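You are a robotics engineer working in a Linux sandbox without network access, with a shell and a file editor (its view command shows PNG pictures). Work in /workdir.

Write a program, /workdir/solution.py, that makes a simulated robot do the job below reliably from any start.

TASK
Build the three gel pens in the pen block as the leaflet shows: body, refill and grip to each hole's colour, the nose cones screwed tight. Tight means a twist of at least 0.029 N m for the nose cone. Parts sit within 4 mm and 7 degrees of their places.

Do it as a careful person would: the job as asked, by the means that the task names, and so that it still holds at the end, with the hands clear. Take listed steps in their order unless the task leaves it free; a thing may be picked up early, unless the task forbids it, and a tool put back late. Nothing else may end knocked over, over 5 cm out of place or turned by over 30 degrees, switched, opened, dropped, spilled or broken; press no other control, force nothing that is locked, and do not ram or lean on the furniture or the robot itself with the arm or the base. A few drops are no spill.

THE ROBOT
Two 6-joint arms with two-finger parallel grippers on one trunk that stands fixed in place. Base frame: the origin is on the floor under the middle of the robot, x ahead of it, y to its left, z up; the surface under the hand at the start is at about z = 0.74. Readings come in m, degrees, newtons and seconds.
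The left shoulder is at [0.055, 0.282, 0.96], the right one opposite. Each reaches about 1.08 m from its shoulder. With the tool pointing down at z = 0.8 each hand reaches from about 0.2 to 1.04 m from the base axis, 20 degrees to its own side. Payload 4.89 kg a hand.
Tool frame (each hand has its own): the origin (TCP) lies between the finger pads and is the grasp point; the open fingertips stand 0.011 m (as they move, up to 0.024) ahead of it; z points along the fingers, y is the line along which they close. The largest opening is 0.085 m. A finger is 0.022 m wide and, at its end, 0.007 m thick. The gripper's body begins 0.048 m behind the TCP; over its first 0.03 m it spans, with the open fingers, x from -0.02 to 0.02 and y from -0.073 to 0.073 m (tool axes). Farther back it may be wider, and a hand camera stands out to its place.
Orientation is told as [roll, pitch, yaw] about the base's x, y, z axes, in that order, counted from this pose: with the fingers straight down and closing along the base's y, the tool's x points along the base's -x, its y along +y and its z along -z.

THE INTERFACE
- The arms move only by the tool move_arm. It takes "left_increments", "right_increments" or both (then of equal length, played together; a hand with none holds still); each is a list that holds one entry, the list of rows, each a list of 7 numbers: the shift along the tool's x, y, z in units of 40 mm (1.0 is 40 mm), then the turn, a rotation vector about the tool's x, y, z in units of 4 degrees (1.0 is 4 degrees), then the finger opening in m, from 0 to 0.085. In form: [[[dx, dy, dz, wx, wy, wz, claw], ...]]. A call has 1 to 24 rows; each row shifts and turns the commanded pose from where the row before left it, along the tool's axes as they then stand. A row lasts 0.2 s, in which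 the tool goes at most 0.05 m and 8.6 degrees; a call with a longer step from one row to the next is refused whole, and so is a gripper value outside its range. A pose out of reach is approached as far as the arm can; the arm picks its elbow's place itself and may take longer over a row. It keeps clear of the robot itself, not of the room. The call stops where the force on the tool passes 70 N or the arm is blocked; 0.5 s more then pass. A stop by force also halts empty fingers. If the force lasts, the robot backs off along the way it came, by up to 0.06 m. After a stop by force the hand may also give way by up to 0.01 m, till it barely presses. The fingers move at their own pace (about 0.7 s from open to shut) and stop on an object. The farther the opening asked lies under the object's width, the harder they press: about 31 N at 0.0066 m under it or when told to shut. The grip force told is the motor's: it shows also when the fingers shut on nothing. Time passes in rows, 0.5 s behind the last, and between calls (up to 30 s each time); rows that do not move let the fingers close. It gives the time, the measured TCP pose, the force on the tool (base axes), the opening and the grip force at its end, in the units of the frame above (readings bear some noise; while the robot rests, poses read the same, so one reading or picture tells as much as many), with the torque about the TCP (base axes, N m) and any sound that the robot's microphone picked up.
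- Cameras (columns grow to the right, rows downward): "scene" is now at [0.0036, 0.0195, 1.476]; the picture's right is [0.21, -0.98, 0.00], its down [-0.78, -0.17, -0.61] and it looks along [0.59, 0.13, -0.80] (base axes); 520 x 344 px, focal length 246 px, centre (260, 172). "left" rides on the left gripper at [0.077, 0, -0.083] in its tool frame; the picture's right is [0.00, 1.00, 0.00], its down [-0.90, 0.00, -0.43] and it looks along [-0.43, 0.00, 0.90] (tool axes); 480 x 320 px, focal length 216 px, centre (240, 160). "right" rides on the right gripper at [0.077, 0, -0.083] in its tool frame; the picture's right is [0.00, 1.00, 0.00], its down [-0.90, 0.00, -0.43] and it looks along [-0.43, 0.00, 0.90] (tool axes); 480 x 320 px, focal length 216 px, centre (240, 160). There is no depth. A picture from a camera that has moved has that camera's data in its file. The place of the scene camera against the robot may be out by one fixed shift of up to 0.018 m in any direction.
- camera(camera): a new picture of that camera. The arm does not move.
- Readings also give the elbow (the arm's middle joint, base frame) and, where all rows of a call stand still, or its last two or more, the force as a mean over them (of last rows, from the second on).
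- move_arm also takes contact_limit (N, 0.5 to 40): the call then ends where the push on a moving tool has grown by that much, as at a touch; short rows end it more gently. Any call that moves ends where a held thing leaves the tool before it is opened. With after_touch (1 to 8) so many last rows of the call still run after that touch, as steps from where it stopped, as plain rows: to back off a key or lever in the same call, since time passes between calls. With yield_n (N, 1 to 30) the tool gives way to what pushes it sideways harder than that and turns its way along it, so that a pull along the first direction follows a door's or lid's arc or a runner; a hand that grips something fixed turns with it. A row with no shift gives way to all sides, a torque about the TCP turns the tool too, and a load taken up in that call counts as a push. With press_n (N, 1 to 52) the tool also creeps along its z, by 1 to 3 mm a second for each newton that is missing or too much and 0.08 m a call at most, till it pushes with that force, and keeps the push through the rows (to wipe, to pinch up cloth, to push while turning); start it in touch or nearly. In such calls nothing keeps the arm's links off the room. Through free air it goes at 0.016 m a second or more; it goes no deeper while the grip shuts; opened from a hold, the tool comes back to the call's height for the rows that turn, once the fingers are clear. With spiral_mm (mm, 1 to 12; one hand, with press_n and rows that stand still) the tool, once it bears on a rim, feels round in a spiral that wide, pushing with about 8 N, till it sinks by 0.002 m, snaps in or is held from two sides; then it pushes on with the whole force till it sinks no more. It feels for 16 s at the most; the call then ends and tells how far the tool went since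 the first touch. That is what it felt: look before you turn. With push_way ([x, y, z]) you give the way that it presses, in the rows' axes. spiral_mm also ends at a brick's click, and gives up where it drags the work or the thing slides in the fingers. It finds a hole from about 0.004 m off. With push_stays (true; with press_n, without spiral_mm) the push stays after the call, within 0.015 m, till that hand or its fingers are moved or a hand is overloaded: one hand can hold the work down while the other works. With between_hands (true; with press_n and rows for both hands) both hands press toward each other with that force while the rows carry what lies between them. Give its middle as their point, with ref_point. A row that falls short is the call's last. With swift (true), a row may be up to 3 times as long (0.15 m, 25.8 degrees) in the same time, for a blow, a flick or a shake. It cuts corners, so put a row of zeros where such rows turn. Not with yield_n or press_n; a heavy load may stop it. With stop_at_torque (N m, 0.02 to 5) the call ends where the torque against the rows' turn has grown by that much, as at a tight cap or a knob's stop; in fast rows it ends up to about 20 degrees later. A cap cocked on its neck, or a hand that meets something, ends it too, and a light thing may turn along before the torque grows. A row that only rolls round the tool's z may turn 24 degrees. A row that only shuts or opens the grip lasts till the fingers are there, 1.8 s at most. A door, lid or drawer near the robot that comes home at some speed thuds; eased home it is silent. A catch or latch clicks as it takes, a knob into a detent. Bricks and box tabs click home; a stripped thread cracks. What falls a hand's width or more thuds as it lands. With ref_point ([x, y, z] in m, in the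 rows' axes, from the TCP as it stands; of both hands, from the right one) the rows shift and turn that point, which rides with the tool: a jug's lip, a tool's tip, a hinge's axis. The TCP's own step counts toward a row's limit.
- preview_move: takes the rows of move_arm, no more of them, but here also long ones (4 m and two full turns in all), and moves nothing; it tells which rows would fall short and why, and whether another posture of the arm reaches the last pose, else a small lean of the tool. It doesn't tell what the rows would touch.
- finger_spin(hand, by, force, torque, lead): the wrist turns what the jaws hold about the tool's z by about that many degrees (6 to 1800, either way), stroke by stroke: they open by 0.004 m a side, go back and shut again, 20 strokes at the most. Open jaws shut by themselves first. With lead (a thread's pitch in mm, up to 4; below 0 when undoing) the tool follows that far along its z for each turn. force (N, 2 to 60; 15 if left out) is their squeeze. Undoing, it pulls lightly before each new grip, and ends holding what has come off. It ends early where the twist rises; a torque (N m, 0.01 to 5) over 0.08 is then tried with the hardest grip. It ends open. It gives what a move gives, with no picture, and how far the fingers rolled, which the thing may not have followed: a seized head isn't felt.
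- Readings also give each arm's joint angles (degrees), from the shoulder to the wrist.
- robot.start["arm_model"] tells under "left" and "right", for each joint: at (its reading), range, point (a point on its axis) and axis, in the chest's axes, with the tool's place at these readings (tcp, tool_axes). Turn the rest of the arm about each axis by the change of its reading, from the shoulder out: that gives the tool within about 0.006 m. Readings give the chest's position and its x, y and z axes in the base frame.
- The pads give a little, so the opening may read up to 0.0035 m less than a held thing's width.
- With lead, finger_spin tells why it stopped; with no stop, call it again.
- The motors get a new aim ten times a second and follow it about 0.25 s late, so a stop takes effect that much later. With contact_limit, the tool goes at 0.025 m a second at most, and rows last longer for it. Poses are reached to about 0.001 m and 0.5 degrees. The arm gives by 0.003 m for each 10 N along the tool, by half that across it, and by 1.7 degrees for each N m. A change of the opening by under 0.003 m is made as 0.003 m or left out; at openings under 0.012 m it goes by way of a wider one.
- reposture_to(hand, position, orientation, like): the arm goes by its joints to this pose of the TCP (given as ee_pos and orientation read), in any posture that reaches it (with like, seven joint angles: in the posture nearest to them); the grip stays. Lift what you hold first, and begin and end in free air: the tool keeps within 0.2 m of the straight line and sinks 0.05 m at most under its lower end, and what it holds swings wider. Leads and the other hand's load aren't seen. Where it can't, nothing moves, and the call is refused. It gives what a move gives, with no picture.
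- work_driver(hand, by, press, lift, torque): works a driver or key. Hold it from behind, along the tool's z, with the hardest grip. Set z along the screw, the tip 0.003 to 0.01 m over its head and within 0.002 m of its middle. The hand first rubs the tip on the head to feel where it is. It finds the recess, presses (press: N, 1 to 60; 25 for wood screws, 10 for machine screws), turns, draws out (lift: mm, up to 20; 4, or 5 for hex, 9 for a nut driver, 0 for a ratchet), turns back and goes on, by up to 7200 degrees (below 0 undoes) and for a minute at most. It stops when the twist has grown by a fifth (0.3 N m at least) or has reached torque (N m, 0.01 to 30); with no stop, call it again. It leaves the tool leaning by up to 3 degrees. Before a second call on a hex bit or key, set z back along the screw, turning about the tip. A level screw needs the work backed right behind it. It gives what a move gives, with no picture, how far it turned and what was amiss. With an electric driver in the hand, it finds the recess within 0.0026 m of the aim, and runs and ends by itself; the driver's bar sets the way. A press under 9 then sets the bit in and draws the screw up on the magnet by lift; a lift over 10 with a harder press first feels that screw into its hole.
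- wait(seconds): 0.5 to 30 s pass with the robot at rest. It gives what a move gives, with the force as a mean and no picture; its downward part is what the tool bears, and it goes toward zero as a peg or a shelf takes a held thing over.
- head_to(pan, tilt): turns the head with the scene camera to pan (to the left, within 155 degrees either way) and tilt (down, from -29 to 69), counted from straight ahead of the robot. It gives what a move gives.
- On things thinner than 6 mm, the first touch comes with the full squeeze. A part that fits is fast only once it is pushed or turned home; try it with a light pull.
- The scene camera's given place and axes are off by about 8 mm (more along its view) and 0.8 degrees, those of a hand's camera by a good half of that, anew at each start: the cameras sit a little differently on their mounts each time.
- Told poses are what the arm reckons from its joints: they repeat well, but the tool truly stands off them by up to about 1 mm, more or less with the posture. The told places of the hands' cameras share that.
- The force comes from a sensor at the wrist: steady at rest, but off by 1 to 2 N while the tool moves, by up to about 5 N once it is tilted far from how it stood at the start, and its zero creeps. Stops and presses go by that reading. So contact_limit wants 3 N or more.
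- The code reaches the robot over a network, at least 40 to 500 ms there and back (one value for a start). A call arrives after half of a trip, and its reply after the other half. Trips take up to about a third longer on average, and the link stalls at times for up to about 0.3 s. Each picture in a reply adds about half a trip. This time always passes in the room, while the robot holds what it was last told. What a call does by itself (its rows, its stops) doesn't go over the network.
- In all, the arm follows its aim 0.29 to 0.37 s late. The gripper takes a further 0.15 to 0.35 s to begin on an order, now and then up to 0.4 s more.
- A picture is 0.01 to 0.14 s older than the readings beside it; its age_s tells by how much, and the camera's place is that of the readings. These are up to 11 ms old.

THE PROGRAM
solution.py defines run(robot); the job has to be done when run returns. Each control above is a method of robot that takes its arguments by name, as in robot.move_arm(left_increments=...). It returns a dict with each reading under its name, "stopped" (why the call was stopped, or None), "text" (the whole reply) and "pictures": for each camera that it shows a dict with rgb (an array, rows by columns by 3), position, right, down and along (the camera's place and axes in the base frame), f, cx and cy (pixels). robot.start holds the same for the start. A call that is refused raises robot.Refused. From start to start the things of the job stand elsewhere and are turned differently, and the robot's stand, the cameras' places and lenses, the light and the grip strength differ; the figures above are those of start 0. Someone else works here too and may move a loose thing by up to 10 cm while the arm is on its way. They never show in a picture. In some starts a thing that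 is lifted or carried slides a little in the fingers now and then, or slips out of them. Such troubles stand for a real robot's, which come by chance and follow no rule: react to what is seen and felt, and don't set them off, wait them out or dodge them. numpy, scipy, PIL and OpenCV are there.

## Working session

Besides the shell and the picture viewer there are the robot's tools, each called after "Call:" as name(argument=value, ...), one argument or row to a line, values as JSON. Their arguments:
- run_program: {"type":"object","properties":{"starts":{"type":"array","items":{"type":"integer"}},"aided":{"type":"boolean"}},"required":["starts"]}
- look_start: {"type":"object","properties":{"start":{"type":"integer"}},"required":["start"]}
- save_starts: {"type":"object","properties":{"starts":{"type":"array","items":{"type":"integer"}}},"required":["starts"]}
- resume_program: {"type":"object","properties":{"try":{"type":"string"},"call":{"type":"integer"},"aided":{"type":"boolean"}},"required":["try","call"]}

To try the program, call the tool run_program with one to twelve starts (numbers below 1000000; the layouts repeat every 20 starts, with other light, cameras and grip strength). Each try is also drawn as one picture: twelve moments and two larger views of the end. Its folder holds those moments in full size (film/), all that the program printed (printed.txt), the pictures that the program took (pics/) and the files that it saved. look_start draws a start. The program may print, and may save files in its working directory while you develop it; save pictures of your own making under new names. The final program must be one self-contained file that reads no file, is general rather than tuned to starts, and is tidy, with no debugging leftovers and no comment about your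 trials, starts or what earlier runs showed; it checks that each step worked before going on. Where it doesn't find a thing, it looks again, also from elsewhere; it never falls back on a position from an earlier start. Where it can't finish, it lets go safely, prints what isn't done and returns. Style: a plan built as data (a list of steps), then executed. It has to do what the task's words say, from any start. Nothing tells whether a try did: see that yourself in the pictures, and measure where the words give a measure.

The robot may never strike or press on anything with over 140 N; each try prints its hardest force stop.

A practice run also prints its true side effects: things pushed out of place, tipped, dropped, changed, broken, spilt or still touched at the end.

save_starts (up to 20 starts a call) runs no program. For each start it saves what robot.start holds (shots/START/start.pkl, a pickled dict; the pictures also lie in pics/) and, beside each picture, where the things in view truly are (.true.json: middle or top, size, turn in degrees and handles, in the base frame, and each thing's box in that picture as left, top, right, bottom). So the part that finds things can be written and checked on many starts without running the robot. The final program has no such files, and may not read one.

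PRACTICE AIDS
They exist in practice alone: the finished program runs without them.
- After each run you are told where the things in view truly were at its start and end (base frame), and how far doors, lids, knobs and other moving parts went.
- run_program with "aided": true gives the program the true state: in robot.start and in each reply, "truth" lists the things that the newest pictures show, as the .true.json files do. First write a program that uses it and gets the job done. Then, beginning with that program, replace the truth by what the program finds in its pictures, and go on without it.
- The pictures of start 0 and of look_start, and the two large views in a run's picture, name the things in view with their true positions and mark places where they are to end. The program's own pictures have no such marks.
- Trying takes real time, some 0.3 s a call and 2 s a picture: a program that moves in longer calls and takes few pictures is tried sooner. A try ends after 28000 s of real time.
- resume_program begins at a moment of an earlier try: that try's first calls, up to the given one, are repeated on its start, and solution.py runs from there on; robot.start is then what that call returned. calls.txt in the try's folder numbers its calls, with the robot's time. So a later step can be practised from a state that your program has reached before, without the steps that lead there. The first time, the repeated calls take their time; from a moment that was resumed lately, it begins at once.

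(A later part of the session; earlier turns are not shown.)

```bash
cd /workdir; cat src/p4_parts.py
```

```text
# ---------------------------------------------------------------- the parts

@dataclass(frozen=True)
class Kind:
    """A round part. Stations count from its middle toward the end that is up in the pen."""
    name: str
    stations: tuple
    radii: tuple
    dyed: tuple         # the stations between which it has the pen's colour
    seat: float         # the height of its middle in the finished pen
    least: float        # the least likeness at which it counts as seen
    claw: float         # the opening to ask for when gripping it
    least_opening: float
    good_grasp: float   # the merit below which it is first moved to the bare table
    push: float
    lying_tilt: float = 90.0

    def radius(self, along):
        return np.interp(along, self.stations, self.radii)

    @property
    def half(self):
        return self.stations[-1]


BODY = Kind("body", (-0.066, 0.032, 0.0321, 0.066), (0.0057, 0.0057, 0.00475, 0.00475), (-0.059, 0.032),
            seat=0.818, least=0.65, claw=0.0, least_opening=0.008, good_grasp=0.5, push=4)
REFILL = Kind("refill", (-0.0555, 0.0375, 0.0376, 0.0555), (0.0028, 0.0028, 0.002, 0.0008), (-0.0555, 0.0375),
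              seat=0.844, least=0.85, claw=0.0, least_opening=0.0025, good_grasp=0.5, push=4)
GRIP = Kind("grip", (-0.014, 0.014), (0.00665, 0.00665), (-0.014, 0.014),
            seat=0.864, least=0.7, claw=0.006, least_opening=0.0069, good_grasp=1.8, push=6)
CONE = Kind("nose cone", (-0.011, -0.005, 0.011), (0.00645, 0.00645, 0.0028), (),
            seat=0.889, least=0.33, claw=0.0, least_opening=0.005, good_grasp=1.3, push=5, lying_tilt=103.0)
KINDS = (BODY, REFILL, GRIP, CONE)


@dataclass
class Part:
    kind: Kind
    colour: str
    centre: np.ndarray
    axis: np.ndarray
    score: float = 0.0
    leaning: bool = False

    def point(self, along):
        return self.centre + along * self.axis

    def tilt(self):
        return angle_between(self.axis, UP)

    def moved(self, position, axes):
        return replace(self, centre=position + axes @ self.centre, axis=axes @ self.axis)

    def balls(self):
        stations = np.linspace(-self.kind.half + 0.003, self.kind.half - 0.003, int(self.kind.half / 0.003))
        return np.column_stack([self.point(stations[:, None]), self.kind.radius(stations)])

    def boxes(self):
        """Rods that enclose it closely."""
        kind, frame = self.kind, frame_along(self.axis)
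        if kind is CONE:
            return [rod(self.point(-0.0065), self.point(-0.0035), 0.0066), rod(self.point(0), self.point(0.008), 0.0045)]
        radius = max(kind.radii)
        return [Box(self.centre, frame, np.array([0, 0, kind.half - radius / 2]), radius)]


def outline(kind):
    """Points round a part's outline: station, angle from the outermost way, which end, and length of edge."""
    low, high = kind.dyed or (-kind.half, kind.half)
    count = 12 if kind.half > 0.03 else 7
    rows = [(low + (i + 0.5) * (high - low) / count, side * np.pi / 2, 0, (high - low) / count)
            for i in range(count) for side in (-1, 1)]
    rows += [(station, angle, end, 0.52 * kind.radius(station))
             for station, end in ((low, -1), (high, 1)) for angle in np.radians(np.arange(-75, 76, 30))]
    rows += [(station, side * np.pi / 2, 0, 0.006) for station in np.arange(high + 0.003, kind.half, 0.005) for side in (-1, 1)]
    return np.array(rows).T


def likeness(kind, colour, views, poses, margin, blockers):
    """How well parts at these poses (rows of middle and axis) match the pictures.

    An outline matches where the part's colour ends on it, and where a smooth background breaks off at it."""
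    station, angle, end, length = (column[:, None] for column in outline(kind))
    radius, main = kind.radius(station), station[:, 0] <= (kind.dyed or (0, kind.half))[1]
    centre, axis = poses[:, None, :3], unit(poses[:, None, 3:])
    spine = centre + station * axis
    evidence, trust = (colour, 1.0) if kind.dyed else ("odd", 0.25)
    total, count = np.zeros(len(poses)), np.full(len(poses), 0.5)
    for view in views:
        ray = unit(centre - view.position)
        slant = (ray * axis).sum(-1, keepdims=True)
        side, onward = unit(np.cross(axis, ray)), unit(axis - slant * ray)
        radial = np.cos(angle) * end * -np.sign(slant) * unit(ray - slant * axis) + np.sin(angle) * side
        normal = np.cos(angle) * end * onward + np.sin(angle) * side * np.where(end, np.abs(slant), 1)
        weight = (length * np.where(end, np.linalg.norm(normal, axis=-1, keepdims=True), np.sqrt(1.000001 - slant ** 2)))[..., 0]
        points = spine + radius * radial
        edge = view.project(points)
        out = view.project(points + 0.001 * unit(normal)) - edge
        step = unit(out) * np.maximum(np.linalg.norm(out, axis=-1, keepdims=True) * margin * 1000, 1.2)
        core = view.project(spine + 0.4 * radius * radial - end * 0.003 * axis)
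        inner, outer, middle, around = sample(view.maps[evidence], np.stack([edge - step, edge + step, core, edge + step + 2 * out]))
        rises = np.diff(sample(view.maps["tone"], edge + np.array([-1, 1, 3, 5])[:, None, None, None] * step), axis=0)
        jump, kink, rough = np.tanh(6 * np.linalg.norm([rises[0], *np.diff(rises, axis=0)], axis=-1))
        match = 0.25 * jump + 0.6 * (kink - rough * ~np.isnan(around))
        match += trust * main * (inner - outer + 0.5 * (middle - np.nan_to_num(around)))
        shown = ~np.isnan(match)
        for box in blockers:
            shown &= ~box.hides(points, view.position)
        weight = weight / weight.sum(1, keepdims=True) * shown
        total += (weight * np.nan_to_num(match)).sum(1)
        count += 0.3 * (weight.sum(1) > 0.05) + 0.7 * weight.sum(1)
    return total / count


def ground_height(points, plates):
    height = np.full(points.shape[:-1], TABLE)
    for box in plates:
        over = (np.abs((points - box.centre) @ box.axes)[..., :2] < box.half[:2]).all(-1)
        height = np.where(over, np.maximum(height, box.centre[2] + box.half[2]), height)
    return height


def gap_below(kind, poses, plates):
    """How far each pose hovers over the table or the plates."""
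    stations = np.linspace(-kind.half, kind.half, 9)[:, None]
    axis = unit(poses[:, None, 3:])
    lowest = poses[:, None, :3] + stations * axis + kind.radius(stations) * unit(axis * axis[..., 2:] - UP)
    return (lowest[..., 2] - ground_height(lowest, plates)).min(1)


def rested(kind, poses, tilt, plates):
    """The poses set to one tilt and let down on the ground."""
    level = unit(poses[:, 3:] * (1, 1, 0))
    poses = np.column_stack([poses[:, :3], level * np.sin(np.radians(tilt)) + UP * np.cos(np.radians(tilt))])
    poses[:, 2] -= gap_below(kind, poses, plates)
    return poses


def fit_part(guess, views, blockers, settle=lambda poses: poses, cost=lambda poses: 0):
    """The pose near the guess that matches best. `settle` and `cost` bring in what is known of it."""
    kind, pose = guess.kind, np.concatenate([guess.centre, guess.axis])
    spread = np.repeat([0.002, 0.18 * min(1, 0.014 / kind.half)], 3)
    for margin, share in ((0.002, 1.0), (0.0009, 0.4)):
        pose, fit = climb(lambda x: likeness(kind, guess.colour, views, settle(x), margin, blockers) - cost(x),
                          pose, share * spread, rounds=6, crowd=70)
    pose = settle(pose[None])[0]
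    return replace(guess, centre=pose[:3], axis=unit(pose[3:]), score=fit)


def staying(pose, shift=(0.004, 0.004, 0.0004), sway=(0.08, 0.08, 0.006)):
    """A cost for straying from a pose."""
    def cost(poses):
        return 0.02 * (((poses[:, :3] - pose[:3]) / shift) ** 2 + ((unit(poses[:, 3:]) - pose[3:]) / sway) ** 2).sum(1)
    return cost


def find_near(kind, colour, spot, views, blockers, plates, props):
    """The best match for a part near a spot: lying, standing or, if that matches clearly better, leaning on a prop."""
    def best_starts(tilts, count):
        if kind.half < 0.03:
            steps = np.arange(-2, 3) * 0.003
            poses = np.array([[*point, *way] for point in lattice(spot[0] + steps, spot[1] + steps, 0) for way in circle(12)])
        else:
            poses = np.array([[*(spot + step * way), *way] for step in np.linspace(-0.04, 0.04, 9) for way in circle(72)])
        poses = np.vstack([rested(kind, poses[::1 if tilt else 12], tilt, plates) for tilt in tilts])
        scores = likeness(kind, colour, views, poses, 0.002, blockers)
        for _ in range(count):
            best = poses[np.argmax(scores)]
            scores[poses[:, 3:] @ best[3:] > 0.8] = -1
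            yield Part(kind, colour, best[:3], best[3:])

    def hovering(poses):
        return kind.least * (0.14 + 0.35 * np.tanh(np.abs(gap_below(kind, poses, plates)) / 0.002) ** 2)

    small = kind.half < 0.03
    fits = [fit_part(start, views, blockers, lambda poses: rested(kind, poses, start.tilt(), plates))
            for start in best_starts((kind.lying_tilt, 0) if small else (90,), 2 if kind is GRIP else 3)]
    best = max(fits, key=lambda part: part.score)
    if best.score > kind.least / 2 and clearance(best.balls()[None], props)[0] < 0.004:
        fits += [replace(fit_part(start, views, blockers, cost=hovering), leaning=True)
                 for start in [best] + list(best_starts((65, 135), 2) if small else ())]
    return max(fits, key=lambda part: part.score)


def fit_held(part, pads, views, blockers):
    """Where a part truly is that may have slid or swung between the pads, whose middle and axes are given."""
    middle, axes = pads
    pose = np.concatenate([part.centre, part.axis])
    starts = [part.moved(middle - spin @ middle + slide * UP, spin)
              for spin in turn(np.radians(np.arange(-32, 33, 2 if part.kind.half > 0.03 else 8))[:, None] * axes[:, 1])
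              for slide in np.arange(-0.015, 0.0061, 0.003)]
    poses = np.array([np.concatenate([start.centre, start.axis]) for start in starts])

    def cost(tries):
        strayed = ((tries[:, :3] - pose[:3]) ** 2).sum(1) / 0.004 ** 2 + ((unit(tries[:, 3:]) - pose[3:]) ** 2).sum(1) / 0.15 ** 2
        askew = (unit(tries[:, 3:]) @ axes[:, 1] / 0.02) ** 2 + ((tries[:, :3] - pose[:3]) @ axes[:, 1] / 0.002) ** 2
        return 0.07 * np.tanh(strayed / 2) + 0.02 * askew

    best = starts[np.argmax(likeness(part.kind, part.colour, views, poses, 0.002, blockers) - cost(poses))]
    return max((fit_part(start, views, blockers, cost=cost) for start in (part, best)), key=lambda fit: fit.score)


def peaks(evidence, views, middle, reach, plates, clutter, count):
    """Spots on the table and the plates where the pictures agree on something."""
    steps = np.arange(-reach, reach, 0.0025)
    spots = np.stack(np.meshgrid(middle[0] + steps, middle[1] + steps, [0.0], indexing="ij"), -1)[:, :, 0]
    spots[..., 2] = ground_height(spots, plates) + 0.007
    total, seen = np.zeros(spots.shape[:2]), np.full(spots.shape[:2], 0.7)
    for view in views:
        image = np.where(view.cover(clutter), np.nan, view.maps[evidence])
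        if evidence == "odd":
            image = image * (1 - view.maps["vivid"])
        value = sample(np.float32(image), view.project(spots))
        total, seen = total + np.nan_to_num(value), seen + ~np.isnan(value)
    blob = blur(total / seen, 1.3) - blur(total / seen, 6)
    tops = np.argwhere((blob == ndimage.maximum_filter(blob, 5)) & (blob > 0.07))
    return [spots[i, j] for i, j in sorted(tops, key=lambda top: -blob[tuple(top)])[:count]]


# ---------------------------------------------------------------- what is known of the table

class Bench:
    """The stands, the loose parts, the pens as far as they are built, and what else is in the way."""

    def __init__(self):
        self.block, self.board, self.rest, self.leaflet = Block(), Board(), Rest(), Leaflet()
        self.holes = {}
        self.loose = []
        self.bodies = {}
        self.built = {colour: [] for colour in COLOURS}
        self.clutter = []
        self.bare = np.zeros((0, 3))
        self.room = [slab((-1, -2, 0), (2, 2, TABLE)), slab((1.08, -2, 0), (2, 2, 2)), slab((-1, 0.85, 0), (2, 2, 2))]

    def seat(self, kind, colour):
        """The part as it sits in the finished pen."""
        hole = self.block.place(self.block.spots)[self.holes[colour]]
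        body = self.bodies.get(colour) or Part(BODY, colour, at_height(hole, BODY.seat), UP)
        return Part(kind, colour if kind.dyed else None, body.point(kind.seat - BODY.seat), body.axis)

    def pens(self, but=None):
        return [box for colour in COLOURS if colour != but for kind in self.built[colour]
                for box in self.seat(kind, colour).boxes()]

    def stands(self):
        return [box for stand in (self.block, self.board, self.rest, self.leaflet) for box in stand.boxes()] + self.clutter

    def plates(self):
        return [stand.boxes()[0] for stand in (self.board, self.rest, self.block)]

    def blockers(self):
        return self.plates() + [self.board.boxes()[1], self.leaflet.boxes()[0]]

    def boxes(self, but=None):
        """Everything in the way, but for one loose part or one colour's pen."""
        loose = [box for part in self.loose if part is not but for box in part.boxes()]
        return self.room + self.stands() + self.pens(but) + loose

    def lay_out(self, view):
        """Finds the stands, heaps of cloth and bare places in a picture of the whole table. Tells whether it did."""
        self.clutter = []
        for stand in (self.block, self.board, self.rest, self.leaflet):
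            if stand.search([view], (0.6, 0.1), 0.5) < stand.least:
                return False
        xs = np.arange(0.35, 1.05, 0.005)
        spots = lattice(xs, np.arange(-0.6, 0.8, 0.005), TABLE + 0.02).reshape(len(xs), -1, 3)
        strange = np.where(view.cover(self.stands(), 3), 0, view.maps["vivid"])
        labels, _ = ndimage.label(ndimage.binary_opening(sample(np.float32(strange), view.project(spots)) > 0.5, iterations=4))
        for label in range(1, labels.max() + 1):
            middle, size, yaw = cv2.minAreaRect(np.float32(spots[labels == label][:, :2]))
            self.clutter.append(Box(at_height(middle, TABLE), yawed(yaw), np.array([size[0] / 2, size[1] / 2, 0.05]), 0.008))
        spots = lattice(np.arange(0.34, 0.6, 0.02), np.arange(-0.4, 0.55, 0.02), TABLE)
        self.bare = spots[np.nan_to_num(view.at("mat", spots[:, None] + 0.07 * circle(16))).mean(1) > 0.55]
        self.loose = [Part(kind, colour, pose[:3], pose[3:]) for kind, step in ((BODY, 2), (REFILL, 1))
                      for colour, pose in zip(COLOURS, self.homes(kind)[::step])]
        return True

    def follow(self, stand, views):
        """Fits a stand anew, searching round it if it has been moved. Tells how far it is from where it was."""
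        before = stand.pose
        stand.pose, score = stand.refined(views, before)
        if score < stand.sure:
            fitted = stand.pose
            if stand.search(views, before, 0.12) < max(score + 0.2, stand.least):
                stand.pose = fitted if score > stand.least else before
        if stand is self.block:
            stand.pose[2] = before[2] + (stand.pose[2] - before[2] + np.pi / 2) % np.pi - np.pi / 2
            stand.fit_rings(views)
        spin = turn((stand.pose[2] - before[2]) * UP)
        shift = at_height(stand.pose, 0) - spin @ at_height(before, 0)
        if stand is self.block:
            self.bodies = {colour: body.moved(shift, spin) for colour, body in self.bodies.items()}
        return flat_dist(stand.pose, before) + 0.08 * abs(stand.pose[2] - before[2])

    def homes(self, kind):
        """The poses in which parts of this kind are laid out, if they have any."""
        if kind is BODY:
            way = heading(np.degrees(self.rest.pose[2]))
            return [np.concatenate([spot, sign * way]) for spot in self.rest.place(self.rest.cradles) for sign in (1, -1)]
        if kind is REFILL:
            return [np.concatenate([spot + REFILL.half * UP, UP]) for spot in self.board.place(self.board.sockets)]
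        return []

    def missing(self, kind):
        """The colours of this kind that are neither in a pen nor known to lie anywhere; None for a nose cone."""
        known = [part.colour for part in self.loose if part.kind is kind]
        wanted = [colour for colour in COLOURS if kind not in self.built[colour]]
        return [colour for colour in wanted if colour not in known] if kind.dyed else [None] * (len(wanted) - len(known))

    def forget(self, part):
        self.loose = [other for other in self.loose if other is not part]

    def scan(self, views, middle, reach):
        """Finds the loose parts within reach of a spot anew."""
        def taken():
            return [box for part in self.loose for box in part.boxes()] + self.pens()

        def keep(fits):
            for part in sorted(fits, key=lambda part: -part.score):
                solid = taken() + self.leaflet.boxes() + self.clutter
                if (part.score > part.kind.least and part.colour in self.missing(part.kind)
                        and clearance(part.balls()[None], solid)[0] > -0.004):
                    self.loose.append(part)

        self.loose = [part for part in self.loose if flat_dist(part.centre, middle) > reach]
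        blockers, plates = self.blockers(), self.plates()[:2]
        masks = self.board.boxes()[1:] + self.rest.boxes()[1:] + self.block.boxes() + self.leaflet.boxes() + self.clutter
        for kind in KINDS:
            homes = np.array([pose for pose in self.homes(kind) if flat_dist(pose, middle) < reach + 0.005])
            for colour in self.missing(kind) if len(homes) else ():
                pose = homes[np.argmax(likeness(kind, colour, views, homes, 0.0025, blockers))]
                keep([fit_part(Part(kind, colour, pose[:3], pose[3:]), views, blockers, cost=staying(pose))])
            for colour in dict.fromkeys(self.missing(kind)):
                for view in views if kind is CONE else ():
                    view.mark_odd(plates, masks + taken())
                spots = peaks(colour or "odd", views, middle, reach + 0.012, plates, masks + taken(), 2 if colour else 6)
                keep([find_near(kind, colour, spot, views, blockers, plates, self.stands() + taken()) for spot in spots])
```

```bash
cd /workdir; cat src/p5_choices.py; cat dev/debug.py; cat dev/build.sh
```

```text
# ---------------------------------------------------------------- choosing poses

NECK_TOP, HOLE_MOUTH = 0.884, 0.782
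# Per kind: the stations at which the pads may end below, the span that they can grip, and a full grip's length.
GRIPPING = {BODY: ((-0.028, -0.018, -0.008), (-0.059, 0.032), 0.022),
            REFILL: ((0.0, 0.012), (-0.05, 0.0375), 0.022),
            GRIP: ((-0.007, -0.002, 0.002, 0.006), (-0.014, 0.014), 0.013),
            CONE: ((-0.0118,), (-0.011, -0.005), 0.006)}


@dataclass
class Grasp:
    """A pose of the open hand round a part, and how the part then lies in the tool's axes."""
    position: np.ndarray
    axes: np.ndarray
    opening: float
    load: Part
    merit: float = 0.0


def pad_span(load, shift=0.0):
    """The stations between which a held part's axis runs over the pads."""
    tip = fingertip(2 * max(load.kind.radii))
    centre = (load.centre + shift * np.cross(load.axis, (0, 1, 0)))[::2]
    ends = (np.array([[-PAD_HALF_WIDTH, tip - PAD_LENGTH], [PAD_HALF_WIDTH, tip]]) - centre) / (load.axis[::2] + 1e-9)
    return ends.min(0).max(), ends.max(0).min()


def holds(part):
    """Ways to have a part between the pads so that it can go onto a pen, each with its merit."""
    lower_ends, (low, high), full = GRIPPING[part.kind]
    tip = np.array([0, 0, fingertip(2 * max(part.kind.radii))])
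    for lean, offset, lower_end in product(range(-90, 91, 15), np.arange(-0.02, 0.0201, 0.002), lower_ends):
        axis = attitude(0, lean).T @ UP
        load = replace(part, centre=tip + offset * np.cross(axis, (0, 1, 0)), axis=axis)
        load.centre = load.centre + (pad_span(load)[0] - lower_end) * axis
        spans = np.array([pad_span(load, shift) for shift in (-0.002, 0, 0.002)])
        cover = (np.minimum(spans[:, 1], high) - np.maximum(spans[:, 0], low)).min()
        if cover > 0.5 * full:
            wander = np.abs(spans[:, 0] - lower_end).max() * (part.kind is CONE)
            off_middle = abs(load.point(np.clip(spans[1].mean(), low, high))[0])
            yield load, 1.5 * min(cover / full, 1) - 150 * wander - 25 * off_middle - 0.5 * (lean / 90) ** 2


def aligned(load, axis, spins):
    """Tool axes that bring a held part onto an axis, turned about it by each of the spins."""
    return turn(np.radians(spins)[:, None] * axis) @ frame_along(axis) @ frame_along(load.axis).T


def pen_grasps(part):
    """Grasps of a part from which it can go straight onto a pen."""
    grasps = []
    for (load, merit), sign in product(holds(part), (1, -1) if part.kind is GRIP else (1,)):
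        for axes in aligned(load, sign * part.axis, np.arange(0, 360, 15)):
            if axes[2, 2] < -0.4:
                merit_here = merit - 0.5 * (angle_between(axes[:, 2], -UP) / 90) ** 2 - 0.8 * abs(axes[2, 1])
                grasps.append(Grasp(part.centre - axes @ load.centre, axes, 2 * max(part.kind.radii), load, merit_here))
    return grasps


def any_grasps(part):
    """Grasps that serve to lift a part out of a tight place: across it, end to end or in between."""
    grasps, kind = [], part.kind
    for yaw, pitch in product(bearing(part.axis) + np.arange(0, 360, 15), range(-45, 46, 15)):
        axes = attitude(yaw, pitch)
        endwise = abs(part.axis @ axes[:, 1])
        if kind.half > 0.03 and endwise > 0.1:
            continue
        width = 2 * (endwise * kind.half + np.sqrt(max(1 - endwise ** 2, 0)) * max(kind.radii))
        middle = part.point(-0.004 * (kind is CONE) * (1 - endwise)) + 0.007 * abs(part.axis[2]) * (kind is GRIP) * UP
        askew = np.sin(2 * np.arccos(min(endwise / max(np.hypot(*part.axis[:2]), 0.3), 1)))
        for aside, depth in product((-0.008, -0.004, 0, 0.004, 0.008), (0.0005, 0.002, 0.004, 0.007)):
            position = middle - axes @ (aside, 0, fingertip(width) - depth)
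            merit = 1 + 150 * min(depth, 0.004) - 50 * abs(aside) - 1.2 * askew - 0.3 * endwise - 0.3 * abs(pitch) / 45
            grasps.append(Grasp(position, axes, width, part.moved(-axes.T @ position, axes.T), merit))
    return grasps


def clear_grasps(arm, grasps, boxes, least_gap, count=40):
    """The grasps that the arm reaches from above with room round the fingers, the best first."""
    grasps = sorted(grasps, key=lambda grasp: -grasp.merit)
    positions, axes = np.array([grasp.position for grasp in grasps]), np.array([grasp.axes for grasp in grasps])
    widths = np.round([grasp.opening for grasp in grasps], 3)
    tips = np.array([(x, y, 0.024, 0) for x in (-0.011, 0.011) for y in (-1, 0, 1)])
    corners = positions[:, None] + (tips[:, :3] * (1, 0.008, 1)) @ axes.transpose(0, 2, 1)
    near = [box for box in boxes if box.distance(positions[0]) < 0.5]
    hopeful = clearance(np.concatenate([corners, np.zeros((len(grasps), 6, 1))], 2), near) > least_gap - 0.001
    hopeful &= arm.chain.inverse(positions, axes)[1] > 4
    found, order = [], np.flatnonzero(hopeful)
    for chunk in np.array_split(order[:3000], len(order[:3000]) // 150 + 1):
        for width in np.unique(widths[chunk]):
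            group = chunk[widths[chunk] == width]
            for slack in (0.009, 0.005):
                gaps, left = np.full(len(group), 0.003), np.arange(len(group))
                for opening, lift in ((width + slack, 0), (width, 0), (width + slack, 0.012), (width + slack, 0.04)):
                    rooms = arm.room(positions[group[left]] + lift * UP, axes[group[left]], opening, near)[0]
                    gaps[left] = np.minimum(gaps[left], rooms)
                    left = left[gaps[left] > least_gap]
                found += [replace(grasps[i], opening=width + slack, merit=grasps[i].merit + 350 * gap + 70 * slack)
                          for i, gap in zip(group[left], gaps[left])]
        found.sort(key=lambda grasp: -grasp.merit)
        if len(found) >= count and found[count // 4].merit > grasps[chunk[-1]].merit + 1.5:
            break
    return found


def rim_height(kind):
    return HOLE_MOUTH if kind is BODY else NECK_TOP


def tool_position(load, axes, seat, bottom):
    """Where the TCP is when the held part is on the pen's axis with its lower end at a height."""
    return seat.point((bottom - seat.centre[2]) / seat.axis[2] + load.kind.half) - axes @ load.centre


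def deepest(load):
    """The height of a part's lower end when the hand has taken it as far as it can."""
    kind = load.kind
    if kind is REFILL:
        return NECK_TOP - kind.half - pad_span(load)[0]
    return kind.seat - kind.half + 0.003 * (kind is CONE)


def hover_height(kind):
    return {BODY: HOLE_MOUTH + 0.02, REFILL: NECK_TOP + 0.015}.get(kind, NECK_TOP + 0.03)


def seatings(arm, load, seat, boxes):
    """Tool axes in which the arm can put a held part on the pen, the best first, with their merits."""
    axes = aligned(load, seat.axis, np.arange(0, 360, 15))
    width = 2 * max(load.kind.radii)
    merits = np.full(len(axes), np.inf)
    for bottom, lift, opening in ((deepest(load), 0, width + 0.012), (deepest(load), 0.06, width + 0.012),
                                  (hover_height(load.kind), 0.01, width)):
        gaps, spare = arm.room(tool_position(load, axes, seat, bottom) + lift * UP, axes, opening, boxes)
        merits = np.minimum(merits, np.where(gaps > 0.002, 50 * np.minimum(gaps, 0.02) + np.minimum(spare, 25) / 25, -9))
    return [(axes[i], merits[i]) for i in np.argsort(-merits) if merits[i] > 0]


HOLD_OPENING, HOLD_APPROACH = 0.03, 0.06


def steadying(arm, body, boxes):
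    """The best pose in which the arm holds a standing body from the side, with its merit, or None."""
    turns = list(product(range(0, 360, 15), (-75, -60, 60, 75)))
    axes = np.array([attitude(yaw, pitch) for yaw, pitch in turns])
    axes = turn(np.cross(UP, body.axis)) @ axes
    positions = body.point(0.003) - axes @ (0, 0, 0.012)
    merits = np.full(len(axes), np.inf)
    for back in (0, HOLD_APPROACH / 2, HOLD_APPROACH):
        left = np.flatnonzero(merits > 0)
        gaps, spare = arm.room(positions[left] - back * axes[left, :, 2], axes[left], HOLD_OPENING, boxes)
        merits[left] = np.minimum(merits[left], np.where(gaps > 0.003, 50 * np.minimum(gaps, 0.02) + np.minimum(spare, 25) / 25, -9))
    merits -= 0.1 * np.abs(arm.chain.inverse(positions, axes)[0][:, 5]) * (merits > 0.4)
    best = np.argmax(merits)
    return (positions[best], axes[best], merits[best]) if merits[best] > 0 else None


def viewpoints(arm, marks, distance, place, slant, boxes, blockers):
    """Poses that show the marks at a place in the arm's picture, with their lines of sight and their costs."""
    target = marks.mean(0)
    axes = np.array([attitude(yaw, pitch) for yaw in range(-180, 180, 20) for pitch in range(-55, 96, 15)])
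    sights = axes @ unit(CAMERA_ALONG + place[0] * np.array([0, 1, 0]) + place[1] * np.array([-0.9, 0, -0.43]))
    slants = np.degrees(np.arccos(-sights[:, 2]))
    axes, sights = (array[(slants >= slant[0]) & (slants <= slant[1])] for array in (axes, sights))
    cameras = target - distance * sights
    positions = cameras - axes @ CAMERA_AT
    gaps, spare = arm.room(positions, axes, WIDE, boxes)
    hidden = np.array([np.any([box.hides(marks, camera) for box in blockers], 0).mean() for camera in cameras])
    shade = np.linalg.norm((positions - 0.08 * axes[:, :, 2] - target)[:, :2], axis=1)
    good = (gaps > 0.018) & (spare > 6)
    return positions[good], axes[good], sights[good], (2 * hidden + 0.5 * ramp(shade, 0.12, 0.04))[good]


# ======== development only
import time as _time, traceback as _tb
np.set_printoptions(precision=1, suppress=True, linewidth=200)
_N = {BODY: 'gel pen body', REFILL: 'gel refill', GRIP: 'pen grip', CONE: 'nose cone'}
class _Spy:
    def __init__(s, robot):
        s.r = robot; s.start = robot.start; s.Refused = robot.Refused; s.truth = []; s.t = 0; s.n = 0; s.pics = 0
    def __getattr__(s, name):
        f = getattr(s.r, name)
        def call(**k):
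            o = f(**k); s.n += 1; s.t = o.get('t', s.t)
            if name == 'camera': s.pics += 1
            if o.get('truth'): s.truth = o['truth']
            txt = o.get('text', '')
            extra = [l for l in txt.split('\n') if 'sound' in l.lower() or 'first touch' in l or 'rolled' in l or 'twist' in l]
            if o.get('stopped') or extra or 'spiral_mm' in k:
                h = 'left' if ('left_increments' in k or k.get('hand') == 'left') else 'right'
                _log(f"   {name} {h} z={o[h+'_ee_pos'][2]} op={o[h+'_opening']} F={o[h+'_ft_force']} Mz={o[h+'_moment'][2]} stop={str(o.get('stopped'))[:50]} {[e[:110] for e in extra]}")
            return o
        return call
_S = [None]
def _log(t): print(f"[{_S[0].n} p{_S[0].pics} {_S[0].t:.0f}s] {t}", flush=True)
def _err(p):
    ts = [t for t in _S[0].truth if t['name'] == _N[p.kind]]
    if not ts: return ''
    t = min(ts, key=lambda t: dist(t['centre'], p.centre))
    return f"err {(p.centre - t['centre']) * 1000} truth tilt {t['tilt']}"
def _d(p): return f"{p.colour or ''} {p.kind.name} {(p.centre*1000)} tilt {p.tilt():.0f} hd {bearing(p.axis):.0f} sc {p.score:.2f}{' L'*p.leaning} {_err(p)}"
def _wrap(owner, name, after=None, before=None):
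    f = owner[name] if isinstance(owner, dict) else getattr(owner, name)
    def g(*a, **k):
        if before: _log(before(*a, **k))
        o = f(*a, **k)
        if after:
            t = after(o, *a, **k)
            if t: _log(t)
        return o
    if isinstance(owner, dict): owner[name] = g
    else: setattr(owner, name, g)
_G = globals()
_wrap(Builder, 'locate', lambda o, *a: ' located ' + _d(o))
_wrap(Builder, 'pick', lambda o, b, arm, *a: f'  picked op {arm.opening} sq {arm.squeeze}', lambda b, arm, p, g, l: f" pick {arm.name} merit {g.merit:.2f} open {g.opening*1000:.0f} lean {np.degrees(np.arctan2(g.load.axis[0], -g.load.axis[2])):.0f} down {angle_between(g.axes[:,2],-UP):.0f} roll {np.degrees(np.arcsin(g.axes[2,1])):.0f} load {g.load.centre*1000}")
_wrap(Builder, 'team_for', lambda o, *a: f"  team {o and (o[0].name, round(o[2],2))}")
_wrap(Builder, 'put_aside', None, lambda b, arm: ' put aside')
_wrap(Builder, 'search', None, lambda b, k, c: f' search {k.name} {c}')
_wrap(Builder, 'survey', lambda o, b, m, *a, **k: f" survey {m[:2]*1000}: " + ', '.join(f"{(p.colour or '')[:2]}{p.kind.name[0]} {p.score:.2f}" for p in b.bench.loose))
_wrap(Builder, 'hold', lambda o, b, h, p: f"  hold {h.name} merit {p[2]:.2f} op {h.opening} F {h.force}")
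_wrap(Builder, 'sight_pen', lambda o, b, arm, c, *a: f"  pen n{len(o)} " + (_d(b.bench.bodies[c]) if c in b.bench.bodies else ''))
_wrap(Builder, 'confirm', lambda o, b, arm, k, c: '  confirm ' + _d(b.seen) if k in (GRIP, CONE) and hasattr(b, 'seen') else None)
_wrap(Builder, 'insert', lambda o, b, w, c: f"  inserted {o} bottom {b.held(w).point(-w.load.kind.half)*1000} op {w.opening}", lambda b, w, c: f"  insert {w.name} seat {b.bench.seat(w.load.kind, c).point(-w.load.kind.half)*1000} deepest {deepest(w.load)*1000:.1f}")
_wrap(_G, 'fit_held', lambda o, p, pads, *a: f"  held moved {pads[1].T@(o.centre-p.centre)*1000} turned {angle_between(o.axis,p.axis):.1f} sc {o.score:.2f} {_err(o)} | assumed {_err(p)}")
_wrap(Bench, 'follow', lambda o, b, s, v: f"  {s.name} moved {o*1000:.0f}" if o > .003 else None)
_wrap(Block, 'fit_rings', lambda o, b, v, calibrate=False: f"  rings {o:.2f} n{len(v)} {b.pose[:2]*1000} bias {v[0].eye.arm.bias*1000}" if calibrate or o > .4 else None)
_wrap(_G, 'attempt', lambda o, *a: o and f"!!! {o}", lambda b, s, *a: f"== {s} {[getattr(x,'name',x) for x in a]} cpu {_time.process_time():.0f}")
_run = run
def run(robot):
    import sys, io
    _S[0] = _Spy(robot); out = sys.stdout; sys.stdout = open('log.txt', 'w')
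    try: _run(_S[0])
    except Exception: _tb.print_exc(file=sys.stdout)
    sys.stdout.close(); sys.stdout = out
    L = open('log.txt').read().strip().split('\n')
    print('\n'.join([l[:150] for l in L if '!!!' in l][:6] + [l[:200] for l in L[-1:]]), _S[0].t)
#!/bin/bash
cd /workdir; cat src/p[1-6]_*.py "$@" > solution.py; python -m py_compile solution.py && wc -l solution.py
```

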